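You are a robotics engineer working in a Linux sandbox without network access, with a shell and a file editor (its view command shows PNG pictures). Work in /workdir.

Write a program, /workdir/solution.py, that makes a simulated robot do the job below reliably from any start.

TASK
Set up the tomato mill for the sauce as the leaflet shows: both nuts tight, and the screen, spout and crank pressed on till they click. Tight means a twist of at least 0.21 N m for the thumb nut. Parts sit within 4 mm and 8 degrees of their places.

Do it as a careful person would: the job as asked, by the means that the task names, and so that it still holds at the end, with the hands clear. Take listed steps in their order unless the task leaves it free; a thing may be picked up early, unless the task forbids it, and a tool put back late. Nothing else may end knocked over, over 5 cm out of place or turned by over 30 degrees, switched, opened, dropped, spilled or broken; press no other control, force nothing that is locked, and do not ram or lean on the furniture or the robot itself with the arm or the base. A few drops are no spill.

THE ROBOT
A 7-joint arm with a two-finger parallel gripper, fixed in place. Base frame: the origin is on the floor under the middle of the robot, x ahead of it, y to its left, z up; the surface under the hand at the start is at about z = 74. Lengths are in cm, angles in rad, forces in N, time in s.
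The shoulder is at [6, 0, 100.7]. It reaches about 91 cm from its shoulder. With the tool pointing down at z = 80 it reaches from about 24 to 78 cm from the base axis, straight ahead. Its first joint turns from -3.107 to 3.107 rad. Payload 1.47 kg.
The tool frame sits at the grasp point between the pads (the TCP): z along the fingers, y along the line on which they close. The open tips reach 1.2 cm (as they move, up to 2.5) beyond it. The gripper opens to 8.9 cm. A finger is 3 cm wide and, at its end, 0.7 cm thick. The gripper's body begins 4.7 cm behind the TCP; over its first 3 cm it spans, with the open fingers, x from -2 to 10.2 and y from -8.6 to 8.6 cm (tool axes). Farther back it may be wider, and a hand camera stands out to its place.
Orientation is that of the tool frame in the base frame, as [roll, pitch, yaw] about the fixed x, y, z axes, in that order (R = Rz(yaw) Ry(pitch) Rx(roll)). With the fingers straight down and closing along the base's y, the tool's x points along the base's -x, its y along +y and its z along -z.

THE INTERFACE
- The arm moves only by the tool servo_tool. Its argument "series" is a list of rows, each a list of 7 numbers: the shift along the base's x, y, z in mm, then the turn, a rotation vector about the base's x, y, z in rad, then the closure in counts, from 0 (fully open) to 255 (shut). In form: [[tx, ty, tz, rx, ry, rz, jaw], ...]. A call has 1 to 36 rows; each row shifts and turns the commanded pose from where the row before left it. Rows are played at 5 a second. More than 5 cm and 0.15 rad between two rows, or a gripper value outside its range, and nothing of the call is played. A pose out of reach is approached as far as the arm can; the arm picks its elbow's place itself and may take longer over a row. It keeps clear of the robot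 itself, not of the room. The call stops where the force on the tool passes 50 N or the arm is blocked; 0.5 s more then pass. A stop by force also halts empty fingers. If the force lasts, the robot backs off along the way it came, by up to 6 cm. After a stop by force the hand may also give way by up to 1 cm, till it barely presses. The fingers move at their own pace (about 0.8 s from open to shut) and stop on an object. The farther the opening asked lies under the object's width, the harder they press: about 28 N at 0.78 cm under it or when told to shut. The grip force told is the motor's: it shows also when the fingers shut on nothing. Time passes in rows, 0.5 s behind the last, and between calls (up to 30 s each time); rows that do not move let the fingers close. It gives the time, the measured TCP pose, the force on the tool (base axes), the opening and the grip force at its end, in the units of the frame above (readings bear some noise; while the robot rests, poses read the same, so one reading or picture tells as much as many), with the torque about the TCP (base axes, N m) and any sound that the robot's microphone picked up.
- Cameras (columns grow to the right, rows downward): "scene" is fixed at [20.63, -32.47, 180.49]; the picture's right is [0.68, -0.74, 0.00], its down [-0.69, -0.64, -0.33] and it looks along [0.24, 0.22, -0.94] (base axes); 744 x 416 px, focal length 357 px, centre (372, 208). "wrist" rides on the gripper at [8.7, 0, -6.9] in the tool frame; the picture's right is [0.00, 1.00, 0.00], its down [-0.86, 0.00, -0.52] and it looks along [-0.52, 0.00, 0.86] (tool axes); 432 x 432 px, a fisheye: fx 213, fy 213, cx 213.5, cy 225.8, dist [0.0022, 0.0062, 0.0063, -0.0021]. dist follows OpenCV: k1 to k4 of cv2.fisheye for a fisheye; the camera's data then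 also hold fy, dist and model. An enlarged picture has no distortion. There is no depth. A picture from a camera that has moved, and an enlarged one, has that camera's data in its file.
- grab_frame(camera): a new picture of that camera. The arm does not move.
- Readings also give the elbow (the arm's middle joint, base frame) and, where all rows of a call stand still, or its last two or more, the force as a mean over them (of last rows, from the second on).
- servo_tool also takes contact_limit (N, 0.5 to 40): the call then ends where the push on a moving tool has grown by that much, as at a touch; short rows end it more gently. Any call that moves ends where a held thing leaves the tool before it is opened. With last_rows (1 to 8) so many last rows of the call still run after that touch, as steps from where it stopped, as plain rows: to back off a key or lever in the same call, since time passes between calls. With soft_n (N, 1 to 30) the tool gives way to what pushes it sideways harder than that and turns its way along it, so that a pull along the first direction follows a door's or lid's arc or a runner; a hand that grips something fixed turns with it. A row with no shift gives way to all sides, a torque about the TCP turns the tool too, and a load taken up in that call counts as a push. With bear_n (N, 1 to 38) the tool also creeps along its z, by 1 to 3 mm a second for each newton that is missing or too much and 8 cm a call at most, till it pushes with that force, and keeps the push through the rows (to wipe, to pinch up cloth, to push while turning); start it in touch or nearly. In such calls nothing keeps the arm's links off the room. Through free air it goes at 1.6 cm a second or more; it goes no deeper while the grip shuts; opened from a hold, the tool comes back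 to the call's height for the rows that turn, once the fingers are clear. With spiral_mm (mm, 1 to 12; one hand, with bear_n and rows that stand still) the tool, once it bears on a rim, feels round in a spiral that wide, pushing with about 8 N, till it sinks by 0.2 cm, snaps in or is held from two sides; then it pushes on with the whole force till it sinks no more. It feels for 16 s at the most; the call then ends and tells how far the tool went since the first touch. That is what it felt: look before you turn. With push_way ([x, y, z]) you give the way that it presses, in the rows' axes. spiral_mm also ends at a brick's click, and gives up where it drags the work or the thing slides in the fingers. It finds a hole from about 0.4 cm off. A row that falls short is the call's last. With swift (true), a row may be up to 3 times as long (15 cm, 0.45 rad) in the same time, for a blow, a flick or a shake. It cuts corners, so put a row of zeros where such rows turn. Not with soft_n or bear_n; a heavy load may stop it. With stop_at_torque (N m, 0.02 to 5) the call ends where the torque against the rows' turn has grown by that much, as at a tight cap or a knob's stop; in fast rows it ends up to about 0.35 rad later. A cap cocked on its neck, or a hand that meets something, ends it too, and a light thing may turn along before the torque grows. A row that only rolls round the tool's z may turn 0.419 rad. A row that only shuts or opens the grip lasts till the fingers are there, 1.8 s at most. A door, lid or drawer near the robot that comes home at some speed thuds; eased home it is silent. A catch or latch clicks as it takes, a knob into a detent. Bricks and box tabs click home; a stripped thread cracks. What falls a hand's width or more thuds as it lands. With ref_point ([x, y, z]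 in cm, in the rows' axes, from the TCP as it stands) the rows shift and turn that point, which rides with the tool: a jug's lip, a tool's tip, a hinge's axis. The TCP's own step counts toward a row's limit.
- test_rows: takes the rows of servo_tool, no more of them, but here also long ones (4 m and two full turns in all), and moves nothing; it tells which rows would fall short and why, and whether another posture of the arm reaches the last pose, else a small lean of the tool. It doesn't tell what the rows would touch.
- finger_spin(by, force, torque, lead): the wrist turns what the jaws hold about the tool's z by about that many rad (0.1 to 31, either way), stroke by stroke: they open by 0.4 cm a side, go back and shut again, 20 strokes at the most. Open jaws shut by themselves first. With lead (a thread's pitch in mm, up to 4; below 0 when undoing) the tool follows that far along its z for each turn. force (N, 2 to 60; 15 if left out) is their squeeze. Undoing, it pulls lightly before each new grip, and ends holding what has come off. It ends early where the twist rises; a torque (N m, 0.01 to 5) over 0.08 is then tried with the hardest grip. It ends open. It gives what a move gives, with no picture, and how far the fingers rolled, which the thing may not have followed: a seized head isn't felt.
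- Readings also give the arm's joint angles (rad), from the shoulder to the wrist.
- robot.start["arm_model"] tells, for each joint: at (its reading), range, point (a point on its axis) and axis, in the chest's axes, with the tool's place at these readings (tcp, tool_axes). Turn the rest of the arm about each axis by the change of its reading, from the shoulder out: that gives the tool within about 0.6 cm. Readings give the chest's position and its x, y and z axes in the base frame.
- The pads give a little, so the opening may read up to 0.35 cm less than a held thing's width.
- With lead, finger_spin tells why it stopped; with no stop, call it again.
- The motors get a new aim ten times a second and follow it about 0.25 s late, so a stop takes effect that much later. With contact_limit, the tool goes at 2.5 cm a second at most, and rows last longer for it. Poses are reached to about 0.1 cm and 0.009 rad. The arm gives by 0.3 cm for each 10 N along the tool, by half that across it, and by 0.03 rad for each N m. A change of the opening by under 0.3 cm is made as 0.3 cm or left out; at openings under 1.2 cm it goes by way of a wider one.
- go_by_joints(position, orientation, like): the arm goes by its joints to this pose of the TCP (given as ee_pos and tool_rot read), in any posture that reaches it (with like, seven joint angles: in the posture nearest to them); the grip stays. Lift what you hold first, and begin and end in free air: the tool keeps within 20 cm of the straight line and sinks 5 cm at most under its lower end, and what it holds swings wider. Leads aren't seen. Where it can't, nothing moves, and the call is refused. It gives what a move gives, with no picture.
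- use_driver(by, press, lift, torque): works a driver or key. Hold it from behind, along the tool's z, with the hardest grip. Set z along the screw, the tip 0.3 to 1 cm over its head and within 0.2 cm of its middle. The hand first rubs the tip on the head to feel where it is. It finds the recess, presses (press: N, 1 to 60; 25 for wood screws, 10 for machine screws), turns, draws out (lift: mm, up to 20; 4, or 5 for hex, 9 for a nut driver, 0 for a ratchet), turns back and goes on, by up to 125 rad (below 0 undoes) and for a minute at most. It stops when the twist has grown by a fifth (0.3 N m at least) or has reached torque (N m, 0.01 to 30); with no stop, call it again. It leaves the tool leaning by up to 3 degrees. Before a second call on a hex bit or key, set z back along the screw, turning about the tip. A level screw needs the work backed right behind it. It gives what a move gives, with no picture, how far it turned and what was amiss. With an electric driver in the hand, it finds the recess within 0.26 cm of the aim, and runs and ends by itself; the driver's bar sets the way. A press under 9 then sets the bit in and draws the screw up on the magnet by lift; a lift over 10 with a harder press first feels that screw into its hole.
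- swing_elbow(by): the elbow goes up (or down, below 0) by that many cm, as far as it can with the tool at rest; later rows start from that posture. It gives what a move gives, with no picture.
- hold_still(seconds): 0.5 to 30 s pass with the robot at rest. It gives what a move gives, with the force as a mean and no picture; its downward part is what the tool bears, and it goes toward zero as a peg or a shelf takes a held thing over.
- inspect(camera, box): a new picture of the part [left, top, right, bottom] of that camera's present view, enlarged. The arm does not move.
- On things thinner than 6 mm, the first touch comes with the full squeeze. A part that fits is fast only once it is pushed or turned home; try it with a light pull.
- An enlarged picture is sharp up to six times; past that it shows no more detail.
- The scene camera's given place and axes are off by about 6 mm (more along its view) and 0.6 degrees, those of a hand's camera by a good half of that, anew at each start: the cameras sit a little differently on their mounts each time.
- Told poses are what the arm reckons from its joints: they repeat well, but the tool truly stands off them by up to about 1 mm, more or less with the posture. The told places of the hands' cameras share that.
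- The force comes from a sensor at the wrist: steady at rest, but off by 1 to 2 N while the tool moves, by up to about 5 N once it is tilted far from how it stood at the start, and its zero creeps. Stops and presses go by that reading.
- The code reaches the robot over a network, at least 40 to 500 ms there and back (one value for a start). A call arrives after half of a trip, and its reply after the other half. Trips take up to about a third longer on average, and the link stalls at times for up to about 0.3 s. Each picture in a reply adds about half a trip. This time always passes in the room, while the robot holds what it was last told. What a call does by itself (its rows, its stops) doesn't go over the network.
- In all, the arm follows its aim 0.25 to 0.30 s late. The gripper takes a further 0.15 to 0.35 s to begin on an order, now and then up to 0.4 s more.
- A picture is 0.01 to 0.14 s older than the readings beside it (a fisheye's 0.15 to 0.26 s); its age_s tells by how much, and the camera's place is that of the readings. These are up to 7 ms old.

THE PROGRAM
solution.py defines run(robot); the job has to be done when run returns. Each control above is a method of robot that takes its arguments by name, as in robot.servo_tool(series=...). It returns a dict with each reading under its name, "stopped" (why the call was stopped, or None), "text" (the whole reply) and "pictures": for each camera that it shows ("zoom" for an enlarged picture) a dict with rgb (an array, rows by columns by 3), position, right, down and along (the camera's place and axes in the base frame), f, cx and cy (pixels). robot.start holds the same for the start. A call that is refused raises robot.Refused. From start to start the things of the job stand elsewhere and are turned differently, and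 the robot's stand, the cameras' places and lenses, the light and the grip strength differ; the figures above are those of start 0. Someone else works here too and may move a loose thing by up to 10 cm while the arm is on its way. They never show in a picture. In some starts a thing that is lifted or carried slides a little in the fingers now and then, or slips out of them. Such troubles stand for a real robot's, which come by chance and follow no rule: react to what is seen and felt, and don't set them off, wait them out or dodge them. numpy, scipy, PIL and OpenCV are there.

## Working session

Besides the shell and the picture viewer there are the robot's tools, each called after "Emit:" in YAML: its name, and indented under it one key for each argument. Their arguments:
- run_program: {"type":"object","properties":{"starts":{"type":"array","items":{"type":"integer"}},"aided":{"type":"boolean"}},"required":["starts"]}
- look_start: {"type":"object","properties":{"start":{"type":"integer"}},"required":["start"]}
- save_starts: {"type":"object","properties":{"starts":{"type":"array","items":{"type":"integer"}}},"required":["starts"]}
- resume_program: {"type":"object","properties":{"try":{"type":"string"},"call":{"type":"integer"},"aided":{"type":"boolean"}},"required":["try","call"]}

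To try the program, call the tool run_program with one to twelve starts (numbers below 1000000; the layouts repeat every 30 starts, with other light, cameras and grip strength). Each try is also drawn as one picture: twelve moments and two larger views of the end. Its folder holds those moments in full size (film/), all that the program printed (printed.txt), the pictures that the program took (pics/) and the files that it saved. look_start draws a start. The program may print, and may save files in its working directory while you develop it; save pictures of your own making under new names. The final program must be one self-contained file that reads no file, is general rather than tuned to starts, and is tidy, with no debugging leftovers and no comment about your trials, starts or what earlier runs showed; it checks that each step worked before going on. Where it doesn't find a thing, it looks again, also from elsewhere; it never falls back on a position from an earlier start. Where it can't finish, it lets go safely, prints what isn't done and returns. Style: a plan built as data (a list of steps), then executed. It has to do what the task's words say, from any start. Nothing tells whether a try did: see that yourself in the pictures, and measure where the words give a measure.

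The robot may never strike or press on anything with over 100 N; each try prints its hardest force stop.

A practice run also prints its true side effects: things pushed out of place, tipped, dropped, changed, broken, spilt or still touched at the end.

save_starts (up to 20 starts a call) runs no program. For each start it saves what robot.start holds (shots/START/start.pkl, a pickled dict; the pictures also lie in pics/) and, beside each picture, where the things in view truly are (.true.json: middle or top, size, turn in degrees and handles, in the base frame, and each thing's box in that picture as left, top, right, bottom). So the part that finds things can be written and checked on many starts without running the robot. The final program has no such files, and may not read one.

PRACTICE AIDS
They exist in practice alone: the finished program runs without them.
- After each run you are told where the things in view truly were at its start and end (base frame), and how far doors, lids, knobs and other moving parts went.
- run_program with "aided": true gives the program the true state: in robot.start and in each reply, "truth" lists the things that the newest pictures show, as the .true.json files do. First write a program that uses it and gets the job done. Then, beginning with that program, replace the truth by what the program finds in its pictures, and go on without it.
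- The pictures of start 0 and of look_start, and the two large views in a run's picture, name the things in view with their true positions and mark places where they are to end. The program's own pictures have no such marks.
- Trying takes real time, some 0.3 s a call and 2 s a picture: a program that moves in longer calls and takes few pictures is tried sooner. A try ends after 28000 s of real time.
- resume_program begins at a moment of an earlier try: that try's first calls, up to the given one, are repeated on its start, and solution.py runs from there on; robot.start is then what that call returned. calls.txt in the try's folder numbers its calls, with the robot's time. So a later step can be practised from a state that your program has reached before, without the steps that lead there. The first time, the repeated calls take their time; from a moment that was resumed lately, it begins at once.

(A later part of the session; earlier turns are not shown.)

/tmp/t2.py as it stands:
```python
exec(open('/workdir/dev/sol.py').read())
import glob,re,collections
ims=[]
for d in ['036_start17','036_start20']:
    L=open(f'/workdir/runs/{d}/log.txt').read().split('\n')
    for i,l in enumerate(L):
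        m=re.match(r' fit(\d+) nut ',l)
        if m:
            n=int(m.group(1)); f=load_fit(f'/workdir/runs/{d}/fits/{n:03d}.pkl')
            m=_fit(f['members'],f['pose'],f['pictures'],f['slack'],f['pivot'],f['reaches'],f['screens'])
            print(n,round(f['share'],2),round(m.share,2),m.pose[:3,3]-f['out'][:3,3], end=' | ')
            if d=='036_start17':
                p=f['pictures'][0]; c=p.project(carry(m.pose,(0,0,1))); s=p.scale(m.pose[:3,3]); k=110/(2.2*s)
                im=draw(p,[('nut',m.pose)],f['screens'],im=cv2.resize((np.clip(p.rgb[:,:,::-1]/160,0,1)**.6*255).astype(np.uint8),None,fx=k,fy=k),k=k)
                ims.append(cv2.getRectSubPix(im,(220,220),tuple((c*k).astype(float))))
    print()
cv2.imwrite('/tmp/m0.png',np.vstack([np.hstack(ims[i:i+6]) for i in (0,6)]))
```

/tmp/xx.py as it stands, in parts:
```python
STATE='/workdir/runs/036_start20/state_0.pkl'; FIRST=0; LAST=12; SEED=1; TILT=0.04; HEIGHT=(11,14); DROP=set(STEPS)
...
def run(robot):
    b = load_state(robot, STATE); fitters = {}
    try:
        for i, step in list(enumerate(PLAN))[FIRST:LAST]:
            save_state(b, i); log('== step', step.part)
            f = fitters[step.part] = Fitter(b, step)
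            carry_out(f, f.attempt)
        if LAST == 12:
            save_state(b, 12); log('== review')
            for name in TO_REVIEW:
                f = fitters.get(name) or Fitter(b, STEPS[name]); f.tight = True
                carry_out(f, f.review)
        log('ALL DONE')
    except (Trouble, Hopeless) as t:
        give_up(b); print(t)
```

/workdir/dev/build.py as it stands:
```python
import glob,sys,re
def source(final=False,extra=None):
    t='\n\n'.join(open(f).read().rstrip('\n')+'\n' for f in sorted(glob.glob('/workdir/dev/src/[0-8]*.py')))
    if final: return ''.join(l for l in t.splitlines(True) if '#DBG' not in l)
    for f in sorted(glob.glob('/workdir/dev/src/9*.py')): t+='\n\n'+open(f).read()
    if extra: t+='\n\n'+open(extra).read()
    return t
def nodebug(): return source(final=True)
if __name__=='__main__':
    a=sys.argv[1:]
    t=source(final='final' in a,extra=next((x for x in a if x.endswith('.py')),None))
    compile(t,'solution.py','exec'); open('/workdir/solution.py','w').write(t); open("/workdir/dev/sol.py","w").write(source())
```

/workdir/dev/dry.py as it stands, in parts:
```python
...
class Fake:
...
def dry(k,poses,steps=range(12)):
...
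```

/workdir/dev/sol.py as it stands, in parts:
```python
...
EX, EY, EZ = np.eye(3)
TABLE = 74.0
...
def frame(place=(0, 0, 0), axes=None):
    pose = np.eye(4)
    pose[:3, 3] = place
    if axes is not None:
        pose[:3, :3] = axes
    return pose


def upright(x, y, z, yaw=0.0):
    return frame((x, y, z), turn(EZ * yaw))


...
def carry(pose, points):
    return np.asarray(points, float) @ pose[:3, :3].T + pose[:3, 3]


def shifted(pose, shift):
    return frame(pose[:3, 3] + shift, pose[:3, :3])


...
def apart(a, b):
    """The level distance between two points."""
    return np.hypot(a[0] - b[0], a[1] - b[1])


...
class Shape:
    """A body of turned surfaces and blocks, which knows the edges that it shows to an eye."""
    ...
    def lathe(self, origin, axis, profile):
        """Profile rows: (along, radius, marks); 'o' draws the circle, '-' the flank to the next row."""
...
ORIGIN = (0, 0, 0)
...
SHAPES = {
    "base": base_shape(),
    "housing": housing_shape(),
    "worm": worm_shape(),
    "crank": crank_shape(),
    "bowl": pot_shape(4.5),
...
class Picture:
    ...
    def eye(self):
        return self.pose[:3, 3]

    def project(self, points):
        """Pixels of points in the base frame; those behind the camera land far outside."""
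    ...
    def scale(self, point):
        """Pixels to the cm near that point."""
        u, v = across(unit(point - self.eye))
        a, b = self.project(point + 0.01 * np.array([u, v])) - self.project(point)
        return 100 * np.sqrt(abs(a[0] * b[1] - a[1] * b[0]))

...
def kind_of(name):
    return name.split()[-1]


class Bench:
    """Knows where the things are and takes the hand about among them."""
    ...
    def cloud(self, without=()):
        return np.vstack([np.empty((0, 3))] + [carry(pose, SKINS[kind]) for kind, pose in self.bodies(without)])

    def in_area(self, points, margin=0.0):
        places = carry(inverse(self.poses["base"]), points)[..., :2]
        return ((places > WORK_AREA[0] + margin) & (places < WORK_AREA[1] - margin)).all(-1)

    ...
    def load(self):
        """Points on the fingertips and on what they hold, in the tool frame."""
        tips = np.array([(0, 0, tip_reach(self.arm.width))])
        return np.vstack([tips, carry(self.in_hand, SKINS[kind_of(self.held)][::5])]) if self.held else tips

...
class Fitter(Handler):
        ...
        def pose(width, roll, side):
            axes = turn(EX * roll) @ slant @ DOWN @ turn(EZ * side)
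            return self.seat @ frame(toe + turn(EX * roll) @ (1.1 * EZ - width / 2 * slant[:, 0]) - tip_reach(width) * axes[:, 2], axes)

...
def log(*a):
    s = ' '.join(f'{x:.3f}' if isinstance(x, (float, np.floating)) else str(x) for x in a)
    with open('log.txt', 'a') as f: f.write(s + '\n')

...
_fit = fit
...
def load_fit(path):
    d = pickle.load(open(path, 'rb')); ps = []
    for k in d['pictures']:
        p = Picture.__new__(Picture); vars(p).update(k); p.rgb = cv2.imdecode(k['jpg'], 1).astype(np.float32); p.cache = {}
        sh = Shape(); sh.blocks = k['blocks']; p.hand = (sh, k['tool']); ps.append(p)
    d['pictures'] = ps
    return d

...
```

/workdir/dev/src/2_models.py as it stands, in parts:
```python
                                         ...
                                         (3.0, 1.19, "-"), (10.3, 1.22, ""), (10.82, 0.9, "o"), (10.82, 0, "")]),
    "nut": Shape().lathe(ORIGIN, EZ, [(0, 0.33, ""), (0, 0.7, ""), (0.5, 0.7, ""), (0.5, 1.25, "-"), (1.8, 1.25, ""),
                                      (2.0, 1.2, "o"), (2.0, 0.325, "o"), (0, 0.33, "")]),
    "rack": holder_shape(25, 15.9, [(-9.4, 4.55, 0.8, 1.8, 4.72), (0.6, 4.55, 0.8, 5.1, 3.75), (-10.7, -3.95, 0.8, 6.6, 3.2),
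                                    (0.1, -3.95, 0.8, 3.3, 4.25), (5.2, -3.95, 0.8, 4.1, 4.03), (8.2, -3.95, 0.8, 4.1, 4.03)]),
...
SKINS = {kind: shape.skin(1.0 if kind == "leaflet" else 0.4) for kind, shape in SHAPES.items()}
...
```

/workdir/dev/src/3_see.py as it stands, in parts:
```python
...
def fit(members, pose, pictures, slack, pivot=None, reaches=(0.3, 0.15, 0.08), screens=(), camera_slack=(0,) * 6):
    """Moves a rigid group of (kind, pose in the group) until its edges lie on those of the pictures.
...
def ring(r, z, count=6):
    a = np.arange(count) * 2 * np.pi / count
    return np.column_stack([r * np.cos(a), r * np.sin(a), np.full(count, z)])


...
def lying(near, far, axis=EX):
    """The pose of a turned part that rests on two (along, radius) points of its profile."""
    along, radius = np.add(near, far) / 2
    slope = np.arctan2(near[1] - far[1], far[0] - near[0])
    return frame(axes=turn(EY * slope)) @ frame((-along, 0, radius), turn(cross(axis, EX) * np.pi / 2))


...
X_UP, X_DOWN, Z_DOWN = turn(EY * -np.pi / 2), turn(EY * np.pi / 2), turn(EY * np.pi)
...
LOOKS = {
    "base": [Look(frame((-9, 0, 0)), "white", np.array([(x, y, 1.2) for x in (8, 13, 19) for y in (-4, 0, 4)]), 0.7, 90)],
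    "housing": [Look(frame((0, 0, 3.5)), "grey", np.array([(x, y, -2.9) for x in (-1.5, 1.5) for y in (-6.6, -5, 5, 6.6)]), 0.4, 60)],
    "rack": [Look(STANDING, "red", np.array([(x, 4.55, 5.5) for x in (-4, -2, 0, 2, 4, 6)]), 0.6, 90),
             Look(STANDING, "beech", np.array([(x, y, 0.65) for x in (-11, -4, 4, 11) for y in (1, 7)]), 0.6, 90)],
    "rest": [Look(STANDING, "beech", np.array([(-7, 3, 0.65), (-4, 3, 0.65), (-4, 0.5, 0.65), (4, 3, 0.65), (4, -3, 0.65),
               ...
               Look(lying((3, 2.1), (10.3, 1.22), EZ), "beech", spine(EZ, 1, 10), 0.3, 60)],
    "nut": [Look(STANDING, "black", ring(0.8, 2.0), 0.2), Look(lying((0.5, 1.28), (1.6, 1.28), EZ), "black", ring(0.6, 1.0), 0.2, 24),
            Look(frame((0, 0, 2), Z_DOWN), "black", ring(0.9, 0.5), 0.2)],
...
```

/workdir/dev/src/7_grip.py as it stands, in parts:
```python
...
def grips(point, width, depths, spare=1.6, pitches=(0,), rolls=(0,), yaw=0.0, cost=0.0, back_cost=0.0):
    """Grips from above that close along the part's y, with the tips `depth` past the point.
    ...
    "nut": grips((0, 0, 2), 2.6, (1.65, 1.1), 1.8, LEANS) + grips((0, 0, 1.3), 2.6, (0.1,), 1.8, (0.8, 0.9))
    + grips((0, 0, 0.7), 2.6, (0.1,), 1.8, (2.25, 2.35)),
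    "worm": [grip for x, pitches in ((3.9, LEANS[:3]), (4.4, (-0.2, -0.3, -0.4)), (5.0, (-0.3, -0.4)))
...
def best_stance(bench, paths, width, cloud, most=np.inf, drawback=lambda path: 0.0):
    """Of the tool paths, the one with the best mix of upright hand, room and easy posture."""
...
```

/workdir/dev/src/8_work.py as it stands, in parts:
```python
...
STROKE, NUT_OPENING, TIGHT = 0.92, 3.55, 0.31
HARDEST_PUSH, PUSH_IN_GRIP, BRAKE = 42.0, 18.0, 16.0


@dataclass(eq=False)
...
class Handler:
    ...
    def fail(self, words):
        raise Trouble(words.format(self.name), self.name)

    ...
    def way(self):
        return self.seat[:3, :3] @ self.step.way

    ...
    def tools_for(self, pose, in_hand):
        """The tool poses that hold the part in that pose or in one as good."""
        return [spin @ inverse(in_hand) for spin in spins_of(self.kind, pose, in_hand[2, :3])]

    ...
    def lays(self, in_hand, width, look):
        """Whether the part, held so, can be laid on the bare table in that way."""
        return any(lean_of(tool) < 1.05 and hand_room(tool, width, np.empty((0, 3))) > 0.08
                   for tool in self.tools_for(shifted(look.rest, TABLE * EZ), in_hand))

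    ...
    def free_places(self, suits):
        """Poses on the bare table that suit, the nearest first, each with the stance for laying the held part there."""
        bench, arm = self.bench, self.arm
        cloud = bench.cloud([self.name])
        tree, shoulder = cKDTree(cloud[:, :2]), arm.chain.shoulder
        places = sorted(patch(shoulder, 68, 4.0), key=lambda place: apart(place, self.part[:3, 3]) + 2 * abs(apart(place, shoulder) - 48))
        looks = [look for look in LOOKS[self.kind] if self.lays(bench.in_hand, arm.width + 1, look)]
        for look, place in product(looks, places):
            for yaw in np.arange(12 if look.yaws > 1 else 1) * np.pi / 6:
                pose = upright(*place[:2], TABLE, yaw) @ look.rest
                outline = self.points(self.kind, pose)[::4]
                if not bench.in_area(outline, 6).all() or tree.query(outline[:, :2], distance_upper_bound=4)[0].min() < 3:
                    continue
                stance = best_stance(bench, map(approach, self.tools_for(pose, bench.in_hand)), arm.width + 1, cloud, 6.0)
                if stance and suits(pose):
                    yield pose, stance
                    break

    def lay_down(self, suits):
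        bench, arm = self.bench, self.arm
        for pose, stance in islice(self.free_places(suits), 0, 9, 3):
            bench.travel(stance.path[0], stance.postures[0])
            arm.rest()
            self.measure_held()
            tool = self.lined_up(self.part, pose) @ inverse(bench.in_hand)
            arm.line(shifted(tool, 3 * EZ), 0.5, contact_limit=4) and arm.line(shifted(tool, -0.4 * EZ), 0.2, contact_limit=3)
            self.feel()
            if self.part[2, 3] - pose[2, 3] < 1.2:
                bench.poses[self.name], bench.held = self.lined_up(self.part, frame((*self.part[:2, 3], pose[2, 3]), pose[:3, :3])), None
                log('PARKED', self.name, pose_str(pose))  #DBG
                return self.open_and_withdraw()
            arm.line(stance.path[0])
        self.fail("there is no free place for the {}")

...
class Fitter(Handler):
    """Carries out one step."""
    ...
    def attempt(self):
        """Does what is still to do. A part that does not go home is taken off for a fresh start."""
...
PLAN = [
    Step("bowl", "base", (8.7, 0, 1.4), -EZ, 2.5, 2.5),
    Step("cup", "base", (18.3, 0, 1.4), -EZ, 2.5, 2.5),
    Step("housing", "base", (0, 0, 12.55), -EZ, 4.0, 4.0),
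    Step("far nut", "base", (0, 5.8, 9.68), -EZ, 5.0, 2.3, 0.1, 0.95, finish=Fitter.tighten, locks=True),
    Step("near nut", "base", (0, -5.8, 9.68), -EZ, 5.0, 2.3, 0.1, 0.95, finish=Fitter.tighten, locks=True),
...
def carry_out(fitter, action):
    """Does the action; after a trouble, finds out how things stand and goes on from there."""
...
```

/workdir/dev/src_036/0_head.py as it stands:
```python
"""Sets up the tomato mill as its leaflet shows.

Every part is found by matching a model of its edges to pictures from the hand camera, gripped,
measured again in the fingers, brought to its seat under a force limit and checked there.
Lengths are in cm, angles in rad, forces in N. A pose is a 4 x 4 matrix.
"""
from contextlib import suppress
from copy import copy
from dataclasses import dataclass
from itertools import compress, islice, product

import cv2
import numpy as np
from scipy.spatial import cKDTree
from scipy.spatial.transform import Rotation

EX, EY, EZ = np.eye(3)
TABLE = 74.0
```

```bash
cd /workdir/dev; python3 build.py; cat > dry2.py <<'E'
import sys; __name__='x'
exec(open('/workdir/dev/dry.py').read())
L=pickle.load(open('/workdir/dev/layouts.pkl','rb')); rng=np.random.default_rng(int(sys.argv[1])); N=int(sys.argv[2])
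for i,step in enumerate(PLAN):
    kind=kind_of(step.part)
    if step.part=='far nut' or (sys.argv[3:] and kind not in sys.argv[3:]): continue
    for j,look in enumerate(LOOKS[kind]):
        res=[]; t=time.time()
        for _ in range(N):
            k=rng.integers(30); b=Bench(Fake(k)); b.poses=dict(L[k]); b.arm.robot.notes=[]
            for s in PLAN[:i]: b.poses[s.part]=b.poses[s.parent]@frame(s.seat); b.mill.add(s.part); b.moved.add(s.part)
            tree=cKDTree(b.cloud([step.part])[:,:2]); b.moved.add(step.part)
            while True:
                p=carry(b.poses['base'],(rng.uniform(-40,45),rng.uniform(-24,15),0)); pose=upright(p[0],p[1],TABLE,rng.uniform(0,7))@look.rest
                pts=carry(pose,SKINS[kind][::5])
                if b.in_area(pts,1).all() and tree.query(pts[:,:2])[0].min()>1 and apart(p,(6,0))<75: break
            b.poses[step.part]=pose
            try: Fitter(b,step).attempt(); res.append('ok'+'p'*sum('parked' in n for n in b.arm.robot.notes)+'!'*any('parked' not in n for n in b.arm.robot.notes))
            except Trouble as e: res.append(f"<{str(e)[:14]} d{tree.query(pts[:,:2])[0].min():.0f} r{apart(p,(6,0)):.0f}>")
        print(kind,j,*res,f'{(time.time()-t)/N:.0f}s',flush=True)
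E
(timeout 560 python3 dry2.py 1 8 bowl cup housing nut worm > /tmp/a.txt 2>&1 &  timeout 560 python3 dry2.py 1 8 screen spout bush crank hopper pusher > /tmp/b.txt 2>&1; wait); cat /tmp/a.txt /tmp/b.txt
```

```text
bowl 0 ok ok ok ok ok ok ok ok 1s
cup 0 ok ok ok ok ok ok ok ok 1s
cup 1 okp okp ok ok <no grip on the d2 r65> okp okp ok 8s
cup 2 okp! okp okp okp okp okp okp okp 13s
housing 0 ok ok ok ok ok ok ok ok 0s
nut 0 ok ok ok ok ok ok ok ok 5s
nut 1 okp ok ok <no grip on the d3 r34> <no grip on the d2 r65> okp ok <no grip on the d1 r45> 8s
nut 2 okp okpp okppp okp okp okp okp <no grip on the d3 r58> 31s
screen 0 ok ok ok ok ok ok ok ok 1s
spout 0 ok ok ok ok ok ok ok ok 1s
spout 1 ok ok <no grip on the d4 r63> ok ok ok ok ok 2s
spout 2 okp okp okp <no grip on the d1 r49> okp okp okp okp 8s
bush 0 ok ok ok ok ok ok ok <no grip on the d2 r72> 2s
bush 1 ok ok okp ok ok ok ok ok 2s
crank 0 ok okp ok okp ok ok okp ok 1s
hopper 0 ok ok ok ok ok ok ok ok 1s
hopper 1 <no grip on the d2 r60> ok <no grip on the d2 r70> ok ok ok ok ok 3s
pusher 0 ok ok ok ok ok ok ok ok 1s
pusher 1 <no grip on the d8 r27> ok ok <no grip on the d3 r64> ok <no grip on the d4 r55> ok <no grip on the d8 r57> 2s
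```

```bash
cd /workdir/dev; ./mk 036_start20 0 12 "SEED=1; TILT=0.04; HEIGHT=(11,14); DROP=set(STEPS)" x4.py; grep "== state" ../runs/036_start20/log.txt | tr '\n' ' '
```

```text
== state 0 at call 63
== state 0 at call 63 == state 1 at call 89 == state 2 at call 114 == state 3 at call 139 == state 4 at call 218 == state 5 at call 301 == state 6 at call 346 == state 7 at call 374 == state 8 at call 399 == state 9 at call 425 == state 10 at call 480 == state 11 at call 506 == state 12 at call 536 
```

Emit:
resume_program:
  try: "036_start20"
  call: 63
  aided: true

```text
start 20: the program ran to its end; ended at 784 s after 396 calls; force stops 0; side effects: none; picture: runs/038_start20/film.png
truly, at the start (base frame, cm): mill housing middle [23.0, 67.9, 78.3], turned -9.0 degrees; mill worm middle [75.9, 39.8, 79.0], turned 29.0 degrees; spacer bush middle [8.6, 47.2, 77.0], turned -76.0 degrees; hopper middle [70.1, 16.4, 77.7], turned 1.0 degrees; tomato pusher middle [34.5, 38.1, 79.4], turned 22.0 degrees; pulp bowl middle [53.3, 24.1, 76.5], turned -40.0 degrees; skin cup middle [42.8, 36.0, 76.5], turned -99.0 degrees; thumb nut middle [28.7, 30.8, 75.0], turned 110.0 degrees; thumb nut middle [33.1, 70.0, 75.0], turned 173.0 degrees; cone screen middle [68.2, 33.9, 79.1], turned 130.0 degrees; skin spout middle [79.2, 29.2, 79.0], turned 145.0 degrees; mill crank middle [4.8, 55.0, 77.1], turned 27.0 degrees; crank rest middle [5.8, 52.8, 75.2], turned -63.0 degrees
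truly, at the end (base frame, cm): 
bowl: the bowl has slipped out of the fingers
cup: the cup has slipped out of the fingers
cup: the cup is not where it was
housing: the housing has slipped out of the fingers
far nut: the far nut has slipped out of the fingers
far nut: the far nut is not where it was
far nut: no grip on the far nut is in reach
far nut: the far nut is not where it was
far nut: the far nut is not where it was
far nut: the far nut is not where it was
far nut: the far nut is not between the fingers
the far nut could not be fitted
```

```bash
cd /workdir; dev/lg runs/038_start20/log.txt | grep -E "DROPPED|TROUBLE|fit[0-9]+ (cup|nut|housing)|CHECK|heard|PARK|TRUTH" | sed -E 's/ F \[.*heard/ heard/; s/ n[0-9]+ first.*//' | cut -c1-130 | sed -n '6,90p'
```

```text
TRUTH bowl err [-0. -0.05 -0.04] tilt 0 c [46.5, 46.6, 77.9]
 fit11 cup share 0.89 [42.79 35.92 73.99] yaw 0.1 moved [-0.05 -0.05 0.02] [-0.15 0.07 -0.01]
 fit12 cup share 0.81 [42.84 35.95 74.01] yaw 0.1 moved [0.05 0.03 0.02] [0.2 -0.22 -0.]
 #138 servo t268 [0.81 3.92 0.] [22.37 52.08 91.86] heard: thud
DROPPED cup [21.99 50.01] [([13.5, 51.2, 77.1], 166)]
TROUBLE the cup has slipped out of the fingers
 fit13 cup share 0.63 [13.95 51.4 79.42] yaw 179.1 moved [1.14 0.42 -9.54] [0.66 166.46 5.14]
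 fit14 cup share 0.54 [14.09 51.46 79.45] yaw -178.5 moved [-0.14 -0.05 0.03] [0.59 0.23 2.5]
 fit15 cup share 0.47 [14.04 51.42 79.47] yaw -177.4 moved [0.06 0.03 0.02] [0.24 0.24 1.19]
 fit16 cup share 0.64 [25.7 30.75 85.91] yaw -164.0 moved [-0.03 0.04 -0.08] [0. -0.89 -0.95]
TRUTH cup err [0.03 -0.02 0.08] tilt 90 c [24.4, 32.9, 85.8]
PARKED cup [19.63 41.17 76.8] yaw 120.0
 fit17 cup share 0.29 [20.52 41.83 76.8] yaw -149.9 moved [-0.89 -0.1 0.] [0.06 0. 1.18]
TROUBLE the cup is not where it was
 fit18 cup share 0.56 [20.6 41.89 76.61] yaw -130.1 moved [-0.99 -0.11 -0.19] [-1.3 0.21 -0.75]
 fit19 cup share 0.74 [20.74 41.76 76.62] yaw -142.1 moved [0.01 0.19 0.02] [0.75 -0.28 0.25]
 fit20 cup share 0.83 [20.65 41.79 76.66] yaw -139.5 moved [0.05 -0.08 0.03] [-0.21 0.03 -0.8]
 fit21 cup share 0.80 [54.97 41.66 78.05] yaw 150.3 moved [-0.01 0.08 0.01] [0.13 1.13 -0.1]
TRUTH cup err [0.03 -0.02 0.03] tilt 0 c [54.9, 41.7, 80.5]
 fit23 cup share 0.80 [54.89 41.76 75.45] yaw 150.3 moved [-0.02 0. 0.] [-0.01 -0.86 0.09]
TRUTH cup err [0.02 -0.05 0.03] tilt 1 c [54.9, 41.8, 77.9]
 fit25 cup share 0.93 [54.9 41.76 75.34] yaw 150.3 moved [0.04 0. -0.09] [-0.07 0.19 -0.]
CHECK cup 0.934 [-0.04 -0. -0.01]
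TRUTH cup err [0. -0.04 -0.08] tilt 0 c [54.9, 41.8, 77.9]
 fit26 housing share 0.73 [24.11 67.76 77.46] yaw -8.7 moved [-0.02 -0.03 -0.02] [-0.06 -0. 0.1]
 fit27 housing share 0.73 [24.07 67.76 77.46] yaw -8.7 moved [-0.03 -0.01 0.] [0. 0.02 0.02]
 #238 servo t440 [-2.32 -3.26 0.] [23.31 56.36 90.] heard: thud
DROPPED housing [23.99 58.01] [([24.2, 57.9, 78.3], 90)]
TROUBLE the housing has slipped out of the fingers
 fit28 housing share 0.68 [25.28 57.7 77.5] yaw -7.4 moved [0.19 0.06 0.] [-0.04 0.02 -1.45]
 fit29 housing share 0.73 [25.27 57.7 77.46] yaw -7.3 moved [-0.01 0. -0.05] [-0.01 -0.01 0.17]
 fit30 housing share 0.74 [25.26 57.71 77.46] yaw -7.3 moved [-0.01 0.01 0.] [-0.02 0.04 0.03]
 fit31 housing share 0.74 [38.99 50.79 90.54] yaw -29.6 moved [-0. 0.05 0.01] [0.03 0.02 0.07]
TRUTH housing err [-0.07 0.03 -0.01] tilt 90 c [38.1, 51.3, 91.4]
 fit33 housing share 0.73 [39.07 50.88 86.55] yaw -29.5 moved [-0.01 0.01 0.] [-0.01 -0.03 -0.08]
TRUTH housing err [-0.09 0.02 -0.11] tilt 90 c [38.2, 51.4, 87.5]
 fit35 housing share 0.75 [39.05 50.84 86.55] yaw -29.6 moved [0.02 0.01 0.01] [0.05 0.07 0.06]
CHECK housing 0.751 [0.02 0.01 0.01]
TRUTH housing err [-0.01 -0.01 -0.] tilt 90 c [38.1, 51.4, 87.4]
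 fit36 nut share 0.71 [28.69 30.79 74.02] yaw -0.1 moved [-0.04 -0.04 0.] [0.1 0.24 -0.]
 fit37 nut share 0.73 [28.68 30.82 74.02] yaw -0.1 moved [-0.01 0.03 -0.01] [0.11 0.01 -0.01]
 #298 servo t532 [-0.16 -4. 0.] [22.04 54.09 90.25] heard: thud
DROPPED far nut [21.99 56.01] [([25.8, 40.5, 75.0], 180), ([33.1, 70.0, 75.0], 0)]
TROUBLE the far nut has slipped out of the fingers
 fit38 nut share 0.69 [25.41 40.64 76.45] yaw -179.3 moved [-0.92 0.08 -0.73] [-51. -58.52 71.64]
 fit39 nut share 0.48 [25.86 40.07 76.46] yaw 180.0 moved [-0.44 0.58 0.] [0.14 -0.03 -0.78]
 fit40 nut share 0.37 [26.05 39.88 76.45] yaw 179.8 moved [-0.2 0.19 -0.01] [0.01 -0.06 -0.18]
TROUBLE the far nut is not where it was
 fit41 nut share 0.66 [25.73 40.6 75.71] yaw 173.5 moved [0.13 -0.53 -0.74] [-4.03 -19.35 -5.93]
TROUBLE no grip on the far nut is in reach
 fit42 nut share 0.65 [25.62 40.76 76.37] yaw 178.0 moved [0.13 -0.14 0.66] [9.37 12.67 3.6]
 fit45 nut share 0.95 [33.09 69.98 74.11] yaw -0.0 moved [-0.01 -0.02 0.11] [-0.08 -0.09 -0.01]
 fit46 nut share 0.73 [25.54 40.85 76.68] yaw -179.5 moved [0.08 -0.09 0.31] [0.94 3.22 2.28]
 fit47 nut share 0.34 [25.42 41. 76.68] yaw -179.4 moved [0.11 -0.15 -0.] [-0.15 -0.11 0.12]
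TROUBLE the far nut is not where it was
 fit48 nut share 0.70 [25.47 40.93 76.73] yaw -179.4 moved [0.07 -0.08 0.05] [1.12 0.79 -0.19]
 fit49 nut share 0.32 [25.41 40.98 76.72] yaw -179.2 moved [0.06 -0.05 -0.] [-0.11 -0.07 0.17]
TROUBLE the far nut is not where it was
 fit50 nut share 0.37 [25.28 41.59 78.79] yaw 172.3 moved [0.18 -0.66 2.07] [3.12 -7.04 -9.09]
 fit51 nut share 0.59 [26.68 41.17 75.78] yaw 34.4 moved [0.73 0.75 0.22] [-14.64 33.05 -37.78]
 fit52 nut share 0.34 [13.46 33.05 75.69] yaw -179.2 moved [-2.36 0.56 -3.04] [-23.48 -75.28 30.53]
 fit53 nut share 0.22 [21.1 28.77 76.75] yaw -1.3 moved [-0.3 -0.19 2.71] [-9.91 3.35 -1.04]
 fit54 nut share 0.42 [26.58 41.09 75.79] yaw 34.5 moved [-0.13 -0.01 0.] [-0.01 0.03 0.18]
 fit55 nut share 0.39 [26.51 41.13 75.78] yaw 36.2 moved [-0.03 0.07 -0.] [-0.08 -0.03 1.73]
TROUBLE the far nut is not where it was
 fit56 nut share 0.67 [26.63 41.14 76.02] yaw 35.8 moved [0.07 0.01 0.23] [0.08 -6.53 1.2]
 fit57 nut share 0.41 [26.5 41.07 76.03] yaw 37.6 moved [-0.15 0.02 0.01] [-0.11 -0.03 1.93]
 fit58 nut share 0.41 [26.45 41.04 76.03] yaw 37.9 moved [-0.06 -0. 0.] [-0.02 0.02 0.34]
TROUBLE the far nut is not between the fingers
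```

```bash
cd /workdir/dev; cat > /tmp/t4.py <<'E'
exec(open('/workdir/dev/sol.py').read())
ims=[]
for n in (38,39,40,41,57,58):
    f=load_fit(f'/workdir/runs/038_start20/fits/{n:03d}.pkl')
    for p in f['pictures']:
        c=p.project(np.array([25.8,40.5,75.0])); s=p.scale(np.array([25.8,40.5,75.0])); k=160/(2.0*s)
        im=cv2.resize((np.clip(p.rgb[:,:,::-1]/140,0,1)**.6*255).astype(np.uint8),None,fx=k,fy=k,interpolation=cv2.INTER_CUBIC)
        ims.append(cv2.getRectSubPix(im,(320,320),tuple((c*k).astype(float))))
cv2.imwrite('/tmp/m0.png',np.vstack([np.hstack(ims[i:i+4]) for i in (0,4)]))
E
python3 /tmp/t4.py
```

```text
(no output)
```

View /tmp/m0.png

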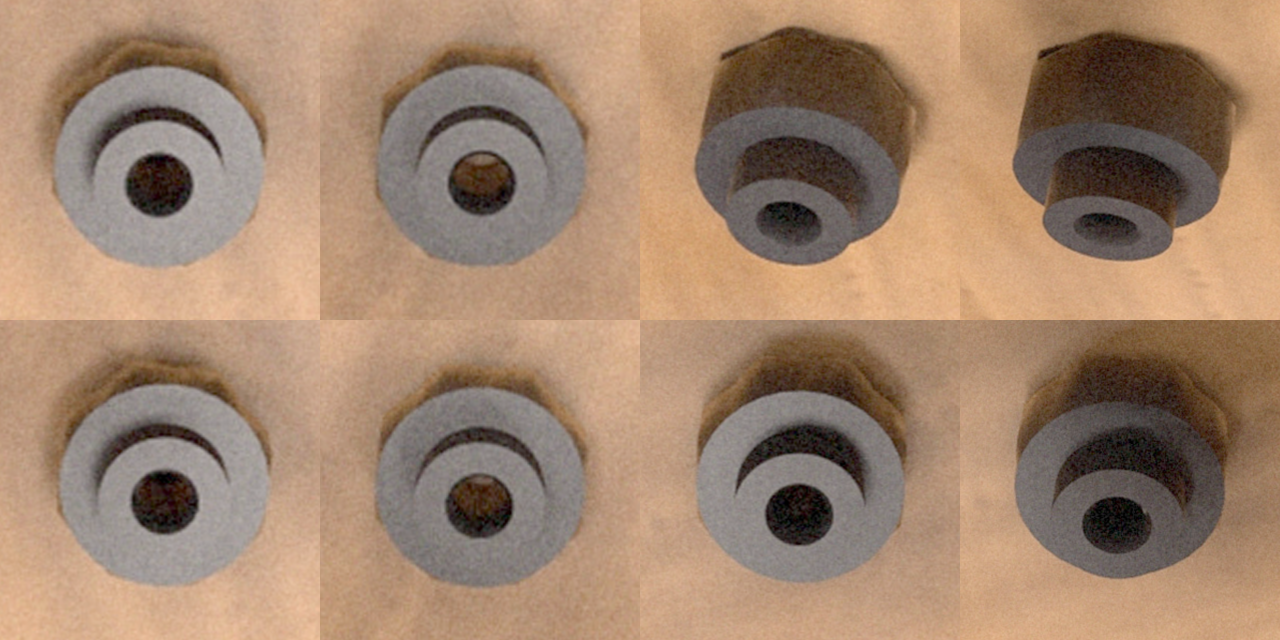

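```bash
cd /workdir/dev; cat > /tmp/t5.py <<'E'
exec(open('/workdir/dev/sol.py').read())
from scipy.optimize import minimize
F=[load_fit(f'/workdir/runs/038_start20/fits/{n:03d}.pkl') for n in (38,39,40,57,58)]
def mk(h,b,z,r): return Shape().lathe(ORIGIN, EZ, [(0, h, "o"), (0, b, "o"), (z, b, ""), (z, r, "o-"), (1.8, r, ""),(2.0, 1.2, "o"), (2.0, 0.325, "o"), (0, h, "")])
P=frame((25.8,40.5,76),Z_DOWN)
def sc(x,pr=False):
    SHAPES['nut']=mk(*x); m=[_fit([('nut',np.eye(4))],P,f['pictures'],(.2,.2,.03,0,0,0),None,(.3,.15,.08,.05)) for f in F]
    if pr: print([(round(k.share,2),k.pose[:3,3]) for k in m])
    return np.mean([k.share for k in m])
x=np.array([.39,.76,.7,1.22])
for it in range(2):
  for i,d in enumerate((.02,.02,.05,.02)):
    c=[x+np.eye(4)[i]*d*k for k in range(-3,4)]; s=[sc(y) for y in c]; x=c[int(np.argmax(s))]
  print(x,max(s))
sc(x,True)
E
python3 /tmp/t5.py
```

```text
[0.35 0.74 0.7  1.28] 0.4305194957296258
[0.41 0.8  0.7  1.3 ] 0.7646487568469523
[(np.float64(0.76), array([25.8 , 40.49, 76.01])), (np.float64(0.81), array([25.76, 40.54, 76.  ])), (np.float64(0.81), array([25.8 , 40.52, 76.  ])), (np.float64(0.72), array([25.79, 40.5 , 76.  ])), (np.float64(0.72), array([25.79, 40.5 , 76.  ]))]
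```

```bash
cd /workdir/dev; sed -i 's/x=np.array(\[.39,.76,.7,1.22\])/x=np.array([.41,.8,.7,1.3])/; s/(.02,.02,.05,.02)/(.01,.01,.02,.01)/' /tmp/t5.py; python3 /tmp/t5.py | head -2; cat >> /tmp/t5.py <<'E'
E
python3 - <<'E'
p='/workdir/dev/src/2_models.py'; s=open(p).read()
a=s.index('    "nut": Shape()'); b=s.index('    "rack": holder')
s=s[:a]+'''    "nut": Shape().lathe(ORIGIN, EZ, [(0, 0.41, "o"), (0, 0.79, "o"), (0.7, 0.79, ""), (0.7, 1.28, "o-"), (1.85, 1.28, ""),
                                      (2.0, 1.2, "o"), (2.0, 0.325, "o"), (0, 0.41, "")]),
'''+s[b:]
open(p,'w').write(s)
E
python3 build.py; python3 /tmp/t2.py
```

```text
[0.41 0.8  0.7  1.3 ] 0.764648756846948
[0.41 0.8  0.7  1.3 ] 0.764648756846948
10 0.93 0.78 [ 0. -0. -0.] | 11 0.89 0.75 [-0.    0.    0.01] | 36 0.87 0.68 [-0.    0.01  0.01] | 37 0.9 0.7 [-0.01  0.01  0.01] | 38 0.86 0.7 [0.01 0.01 0.01] | 40 0.82 0.69 [0.01 0.02 0.01] | 42 0.73 0.61 [0.   0.02 0.01] | 44 0.73 0.61 [0.01 0.02 0.02] | 46 0.7 0.59 [0.02 0.04 0.06] | 47 0.85 0.64 [0.01 0.   0.  ] | 48 0.87 0.67 [0.01 0.   0.01] | 49 0.82 0.79 [-0.02 -0.02  0.02] | 51 0.8 0.78 [-0.02 -0.02  0.02] | 53 0.77 0.72 [-0.01 -0.01  0.01] | 55 0.62 0.56 [-0.02 -0.03  0.05] | 57 0.78 0.69 [0.   0.01 0.01] | 
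10 0.86 0.74 [-0. -0. -0.] | 11 0.97 0.97 [ 0.  0. -0.] | 33 0.88 0.66 [0. 0. 0.] | 34 0.87 0.69 [0.01 0.01 0.01] | 35 0.83 0.78 [0.01 0.01 0.01] | 37 0.77 0.73 [0.01 0.01 0.01] | 39 0.78 0.71 [0.01 0.01 0.01] | 41 0.72 0.58 [0.01 0.03 0.04] | 43 0.73 0.61 [0.01 0.03 0.04] | 44 0.84 0.72 [ 0.   -0.02  0.01] | 45 0.79 0.7 [-0.01 -0.02  0.01] | 46 0.86 0.73 [-0.02 -0.02  0.01] | 48 0.82 0.71 [-0.02 -0.02  0.01] | 50 0.81 0.71 [-0.02 -0.02  0.01] | 52 0.73 0.64 [-0.03 -0.04  0.05] | 54 0.79 0.8 [-0.   -0.01 -0.01] | 
```

View /tmp/m0.png

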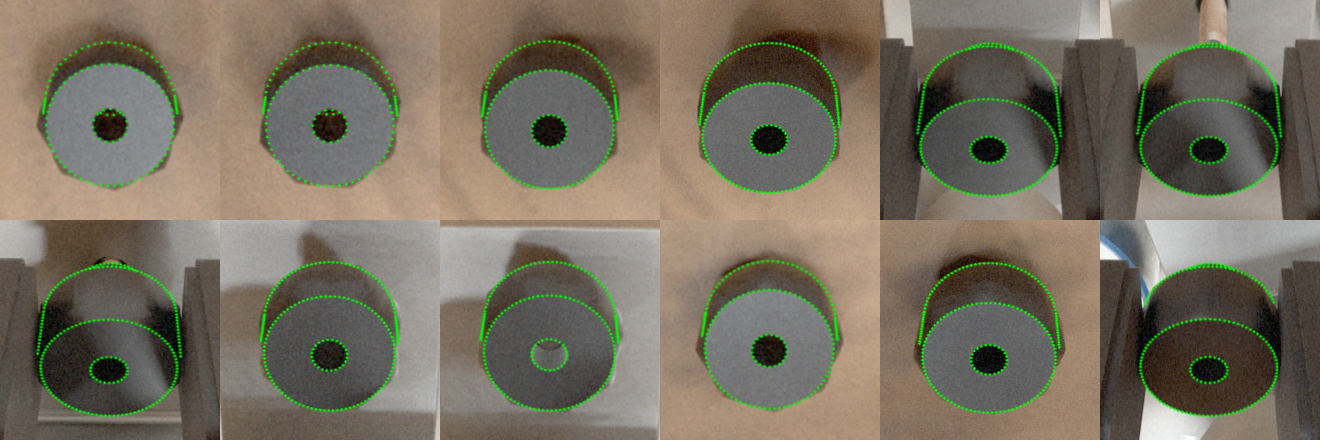

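```bash
cd /workdir/dev; python3 - <<'E'
def sub(p,*pairs):
    s=open(p).read()
    for a,b in pairs:
        assert s.count(a)==1,(p,a,s.count(a))
        s=s.replace(a,b)
    open(p,'w').write(s)
sub('src/3_see.py',('lying((0.5, 1.28), (1.6, 1.28), EZ), "black", ring(0.6, 1.0)','lying((0.7, 1.3), (1.8, 1.3), EZ), "black", ring(0.6, 1.2)'))
sub('src/7_grip.py',('grips((0, 0, 0.7), 2.6, (0.1,), 1.8, (2.25, 2.35))','grips((0, 0, 0.65), 2.6, (0.15,), 1.8, (2.25, 2.35))'))
sub('x5.py',('''            carry_out(f, f.attempt)
''','''            carry_out(f, (lambda: f.fail('resumed')) if i == FIRST and '_t' in STATE else f.attempt)
'''))
E
cat > mk <<'E'
#!/bin/bash
# mk RUN STATE LAST "python settings" [patch files...]   (STATE = 3 or t123; with t123 put FIRST=k in the settings)
cd /workdir/dev; r=$1; s=$2; l=$3; c=$4; shift 4; f=${s%%[a-z]*}
{ echo "STATE='/workdir/runs/$r/state_$s.pkl'; FIRST=${f:-0}; LAST=$l; $c"; cat "$@" /dev/null x5.py; } > /tmp/xx.py; python3 build.py /tmp/xx.py; grep "== state $s at" ../runs/$r/log.txt
E
grep "== state" ../runs/038_start20/log.txt | head -9 | tr '\n' ' '; ./mk 038_start20 t303 12 "FIRST=3; SEED=2; TILT=0.04; HEIGHT=(11,14); DROP=set(STEPS)-{'far nut'}" x4.py
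```

```text
== state 0 at call 63 == state t84 at call 84 == state 1 at call 123 == state t143 at call 143 == state t187 at call 187 == state 2 at call 224 == state t243 at call 243 == state 3 at call 282 == state t303 at call 303 == state t303 at call 303
```

Emit:
resume_program:
  try: "038_start20"
  call: 303
  aided: true

```text
start 20: the program ran to its end; ended at 755 s after 102 calls; force stops 0; side effects: none; picture: runs/039_start20/film.png
truly, at the start (base frame, cm): mill housing middle [23.0, 67.9, 78.3], turned -9.0 degrees; mill worm middle [75.9, 39.8, 79.0], turned 29.0 degrees; spacer bush middle [8.6, 47.2, 77.0], turned -76.0 degrees; hopper middle [70.1, 16.4, 77.7], turned 1.0 degrees; tomato pusher middle [34.5, 38.1, 79.4], turned 22.0 degrees; pulp bowl middle [53.3, 24.1, 76.5], turned -40.0 degrees; skin cup middle [42.8, 36.0, 76.5], turned -99.0 degrees; thumb nut middle [28.7, 30.8, 75.0], turned 110.0 degrees; thumb nut middle [33.1, 70.0, 75.0], turned 173.0 degrees; cone screen middle [68.2, 33.9, 79.1], turned 130.0 degrees; skin spout middle [79.2, 29.2, 79.0], turned 145.0 degrees; mill crank middle [4.8, 55.0, 77.1], turned 27.0 degrees; crank rest middle [5.8, 52.8, 75.2], turned -63.0 degrees
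truly, at the end (base frame, cm): mill housing middle [38.1, 51.4, 87.4], turned -30.0 degrees; mill worm middle [75.9, 39.8, 79.0], turned 29.0 degrees; hopper middle [70.1, 16.4, 77.7], turned 1.0 degrees; tomato pusher middle [34.5, 38.1, 79.4], turned 22.0 degrees; pulp bowl middle [46.5, 46.6, 77.9], turned -125.0 degrees; skin cup middle [54.9, 41.8, 77.9], turned 90.0 degrees; thumb nut middle [26.6, 43.8, 75.0], turned -107.0 degrees; thumb nut middle [33.1, 70.0, 75.0], turned 173.0 degrees; cone screen middle [68.2, 33.9, 79.1], turned 130.0 degrees; skin spout middle [79.2, 29.2, 79.0], turned 145.0 degrees; mill crank middle [4.8, 55.0, 77.1], turned 27.0 degrees; crank rest middle [5.8, 52.8, 75.2], turned -63.0 degrees
far nut: resumed
far nut: the far nut is not between the fingers
far nut: there is no free place for the far nut
far nut: there is no free place for the far nut
far nut: there is no free place for the far nut
far nut: there is no free place for the far nut
far nut: there is no free place for the far nut
the far nut could not be fitted
```

```bash
cd /workdir; cat > dev/story <<'E'
#!/bin/bash
/workdir/dev/lg $1/log.txt | grep -E "DROPPED|TROUBLE|fit[0-9]+ [a-z]+ share|CHECK|heard|PARK|state t|REAIM|spiral" | grep -v "base share" | sed -E 's/ \[.*heard/ heard/; s/ yaw .*//; s/ share//; s/\| stopped.*//' | cut -c1-110 | tr '\n' ';' | sed 's/;DROPPED/\nDROPPED/g'; echo
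E
chmod +x dev/story; dev/story $(ls -d runs/* | tail -1)
```

```text
TROUBLE resumed;== state t305 at call 305; fit1 nut 0.71 [25.8 40.51 75.97]; fit2 nut 0.62 [25.82 40.49 76.]; fit3 nut 0.60 [25.81 40.49 76.03];TROUBLE the far nut is not between the fingers;== state t330 at call 330; fit4 nut 0.13 [26.49 40.75 76.32]; fit5 nut 0.40 [16.66 30.3 74.4]; fit6 nut 0.41 [13.83 32.04 75.28]; fit7 nut 0.43 [21.32 30.88 75.57]; fit8 nut 0.71 [28.44 42.02 76.02]; fit9 nut 0.71 [28.37 42. 76.03]; fit10 nut 0.71 [28.39 42.04 76.05];TROUBLE there is no free place for the far nut;== state t390 at call 390;TROUBLE there is no free place for the far nut;== state t393 at call 393;TROUBLE there is no free place for the far nut;== state t396 at call 396;TROUBLE there is no free place for the far nut;== state t399 at call 399;TROUBLE there is no free place for the far nut;== state t402 at call 402;
```

```bash
cd /workdir; dev/lg runs/039_start20/log.txt | sed -E 's/ T \[[^]]*\]//' | grep -B9 -A1 -E "TROUBLE (the far nut is not between|there is no free)" | cut -c1-170 | head -26; dev/lg runs/039_start20/log.txt | tail -8 | cut -c1-170
```

```text
 #320 servo t566 [27.98 40.88 97.98] F [0.6 -1.1 -0.2] w 8.88 
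 #321 go_by t568 [13.23 33.48 87.07] F [1. -0.8 -0.5] w 8.88 [1.56 -0.35 0.19 2.87 -1.31 0.8 2.29] 
 #322 hold_ t569 [13.24 33.51 87.08] F [0.9 -1. -0.6] w 8.88 
 fit2 nut share 0.62 [25.82 40.49 76.] yaw 179.6 moved [-0.02 0.02 0.02] [-0.47 0.3 0.06] n1 first 0.62
 #324 servo t575 [7.97 4.36 -7.47] CL5 [21.11 37.85 79.66] F [0.5 -0.8 -0.1] w 8.88 
 fit3 nut share 0.60 [25.81 40.49 76.03] yaw 179.6 moved [0. 0. 0.03] [-0.15 0.2 0.02] n1 first 0.60
 #326 servo t577 [21.1 37.84 79.62] F [0.7 -1.1 -0.2] w 4.39 
 #327 servo t579 [3.06 1.71 -2.8] CL5 [24.16 39.54 76.78] F [0.8 -1. -0.3] w 4.39 
 #328 servo t581 [24.14 39.51 76.78] F [0.7 -1.3 -0.7] w 0.00 | stopped in row 1: the held thing left the tool; the commanded pose is now the measured one
TROUBLE the far nut is not between the fingers
 #329 hold_ t582 [24.14 39.51 76.78] F [0.7 -1.4 -0.5] w 0.00 
--
 #380 go_by t673 [18.23 52.47 86.83] F [0.5 -1.2 0.4] w 8.83 [1.65 0.9 -0.07 1.13 -0.53 1.81 2.44] 
 #381 hold_ t674 [18.23 52.46 86.84] F [0.2 -1.3 0.1] w 8.83 
 fit9 nut share 0.71 [28.37 42. 76.03] yaw 179.6 moved [0.07 0.01 0.01] [-0. 0.1 0.01] n1 first 0.71
 #383 servo t680 [6.39 -6.61 -7.25] CL5 [24.74 45.78 79.64] F [0.5 -1.4 0.3] w 8.83 
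 fit10 nut share 0.71 [28.39 42.04 76.05] yaw 179.6 moved [-0.03 -0.03 0.02] [0.03 0.01 -0.01] n1 first 0.71
 #385 servo t681 [24.74 45.68 79.66] F [0.4 -1.2 0.6] w 4.39 
 #386 servo t684 [2.51 -2.49 -2.76] CL5 [27.26 43.2 76.84] F [0.2 -1.4 0.] w 4.39 
 #387 servo t685 [27.27 43.18 76.83] F [0.3 -1.5 0.] w 2.64 
 #388 servo t688 [-1.84 1.88 5.39] CL15 [25.4 45.09 82.23] F [0.2 -1.2 -0.4] w 2.64 
TROUBLE there is no free place for the far nut
 #389 hold_ t698 [25.43 45.06 82.21] F [0.4 -1.1 -0.1] w 2.64 
== state t390 at call 390
 #391 hold_ t700 [25.43 45.06 82.21] F [0.3 -1.2 -0.1] w 2.64 
TROUBLE there is no free place for the far nut
== state t399 at call 399
 #400 hold_ t731 [25.43 45.06 82.21] F [0. -1. -0.3] T [0.07 0. 0.13] w 2.64 
TROUBLE there is no free place for the far nut
 #401 hold_ t740 [25.43 45.06 82.21] F [0.1 -1.1 -0.2] T [0.08 0.01 0.13] w 2.64 
== state t402 at call 402
 #403 servo t751 [0. 0. -8.23] CL4 [25.45 45.01 76.81] F [0.2 -1.3 0.3] T [0.07 0.01 0.12] w 2.64 stopped in row 13: TOUCH
 #404 servo t752 [25.45 45.01 76.81] F [0.3 -1.2 0.] T [0.09 0.03 0.12] w 3.64 
 #405 servo t755 [-3.31 3.37 3.7] CL8 [22.12 48.36 80.52] F [0.4 -1.3 0.] T [0.11 0.03 0.12] w 3.64 
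```

```bash
cd /workdir/dev; python3 - <<'E'
def sub(p,*pairs):
    s=open(p).read()
    for a,b in pairs:
        assert s.count(a)==1,(p,a,s.count(a))
        s=s.replace(a,b)
    open(p,'w').write(s)
sub('src/7_grip.py',('grips((0, 0, 0.65), 2.6, (0.15,), 1.8, (2.25, 2.35))','grips((0, 0, 0.3), 2.6, (0.62,), 1.8, (2.25, 2.35))'))
sub('src/0_head.py',('import compress, islice, product','import chain, compress, islice, product'))
sub('src/8_work.py',
('HARDEST_PUSH, PUSH_IN_GRIP, BRAKE = 42.0, 18.0, 16.0\n','HARDEST_PUSH, PUSH_IN_GRIP, BRAKE = 42.0, 18.0, 16.0\nLET_FALL = 0.45\n'),
('''        """Whether the part, held so, can be laid on the bare table in that way."""''','''        """Whether the part, held so, can be let go in that way on the bare table or just over it."""'''),
('shifted(look.rest, TABLE * EZ)','shifted(look.rest, (TABLE + LET_FALL) * EZ)'),
('''                stance = best_stance(bench, map(approach, self.tools_for(pose, bench.in_hand)), arm.width + 1, cloud, 6.0)
''','''                tools = self.tools_for(shifted(pose, LET_FALL * EZ), bench.in_hand)
                stance = best_stance(bench, map(approach, tools), arm.width + 1, cloud, 8.0)
'''),
('''    def lay_down(self, suits):
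        bench, arm = self.bench, self.arm
        for pose, stance in islice(self.free_places(suits), 0, 9, 3):''','''    def lay_down(self, suits):
        """Lays the held part on a free place, one that suits if there is any."""
        bench, arm = self.bench, self.arm
        for pose, stance in islice(chain(self.free_places(suits), self.free_places(len)), 0, 9, 3):'''))
E
sed -i 's/self.free_places(len)/self.free_places(lambda pose: True)/' src/8_work.py
./mk 038_start20 t303 12 "FIRST=3; SEED=2; TILT=0.04; HEIGHT=(11,14); DROP=set(STEPS)-{'far nut'}" x4.py
```

```text
== state t303 at call 303
```

Emit:
resume_program:
  try: "038_start20"
  call: 303
  aided: true

```text
start 20: the program ran to its end; ended at 1126 s after 266 calls; force stops 0; side effects: mill nut1 on the floor; picture: runs/040_start20/film.png
truly, at the start (base frame, cm): mill housing middle [23.0, 67.9, 78.3], turned -9.0 degrees; mill worm middle [75.9, 39.8, 79.0], turned 29.0 degrees; spacer bush middle [8.6, 47.2, 77.0], turned -76.0 degrees; hopper middle [70.1, 16.4, 77.7], turned 1.0 degrees; tomato pusher middle [34.5, 38.1, 79.4], turned 22.0 degrees; pulp bowl middle [53.3, 24.1, 76.5], turned -40.0 degrees; skin cup middle [42.8, 36.0, 76.5], turned -99.0 degrees; thumb nut middle [28.7, 30.8, 75.0], turned 110.0 degrees; thumb nut middle [33.1, 70.0, 75.0], turned 173.0 degrees; cone screen middle [68.2, 33.9, 79.1], turned 130.0 degrees; skin spout middle [79.2, 29.2, 79.0], turned 145.0 degrees; mill crank middle [4.8, 55.0, 77.1], turned 27.0 degrees; crank rest middle [5.8, 52.8, 75.2], turned -63.0 degrees
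truly, at the end (base frame, cm): mill housing middle [38.1, 51.4, 87.4], turned -115.0 degrees; mill worm middle [75.9, 39.8, 79.0], turned 29.0 degrees; hopper middle [70.1, 16.4, 77.7], turned 1.0 degrees; tomato pusher middle [34.5, 38.1, 79.4], turned 22.0 degrees; pulp bowl middle [46.5, 46.6, 77.9], turned -125.0 degrees; skin cup middle [54.9, 41.8, 77.9], turned 90.0 degrees; thumb nut middle [41.9, 55.9, 84.7], turned 63.0 degrees; cone screen middle [68.2, 33.9, 79.1], turned 130.0 degrees; skin spout middle [79.2, 29.2, 79.0], turned 145.0 degrees; mill crank middle [4.8, 55.0, 77.1], turned 27.0 degrees; leaflet middle [60.4, 74.2, 87.3], turned -30.0 degrees; crank rest middle [5.8, 52.8, 75.2], turned -63.0 degrees
far nut: resumed
near nut: the near nut has slipped out of the fingers
not found: near nut
```

```bash
cd /workdir; dev/story $(ls -d runs/* | tail -1)
```

```text
TROUBLE resumed;== state t305 at call 305; fit1 nut 0.77 [25.83 40.52 75.97]; fit2 nut 0.66 [25.78 40.5 75.99]; fit3 nut 0.68 [25.77 40.49 76.01]; fit4 nut 0.67 [27.41 34.57 87.63];PARKED far nut [22.61 42.93 75.3]; fit5 nut 0.68 [22.69 42.93 75.32]; fit6 nut 0.59 [22.64 42.94 75.34]; fit7 nut 0.75 [10.04 40.79 84.26];PARKED far nut [21.99 44.01 74.]; fit8 nut 0.72 [21.99 44. 74.]; fit9 nut 0.72 [21.97 44.04 74.01]; fit10 nut 0.70 [41.94 55.85 88.75]; fit12 nut 0.72 [41.89 55.92 86.02]; fit14 nut 0.73 [41.89 55.9 84.31]; fit16 nut 0.60 [41.89 55.87 84.34];CHECK far nut 0.603 [-0.03 0.03 0.66]; fit18 nut 0.62 [41.89 55.88 83.76];CHECK far nut 0.618 [-0.04 0.04 0.08]; fit19 nut 0.68 [33.06 69.94 74.01]; fit20 nut 0.69 [33.04 69.93 74.03]; #440 servo t900 heard: thud; #441 servo t902 heard: thud
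DROPPED near nut [21.99 58.01] [([41.9, 55.9, 84.7], 0), ([-1.6, 36.3, 1.2], 55)];TROUBLE the near nut has slipped out of the fingers;== state t445 at call 445; fit21 nut 0.22 [2.61 39.39 75.37]; fit22 nut 0.20 [27.64 25.9 76.39]; fit23 nut 0.20 [40.29 17.33 77.38]; fit24 nut 0.20 [-0.67 41.89 75.13]; fit25 nut 0.21 [46.17 14.98 74.73]; fit26 nut 0.18 [-7.9 45.73 75.35]; fit27 nut 0.36 [70.65 16.61 74.47]; fit28 nut 0.10 [40.19 63.29 77.44]; fit29 nut 0.14 [34.09 62.02 78.61]; fit30 nut 0.17 [33.9 21.21 74.19]; fit31 nut 0.21 [41.34 58.94 77.54]; fit32 nut 0.12 [77.04 30.92 77.83]; fit33 nut 0.15 [65.85 37.5 77.65]; fit34 nut 0.09 [41.25 62.85 79.42];
```

```bash
cd /workdir/dev; ./mk 036_start20 5 12 "SEED=3; TILT=0.04; HEIGHT=(4,7); DROP=set(STEPS)" x4.py
```

```text
== state 5 at call 301
```

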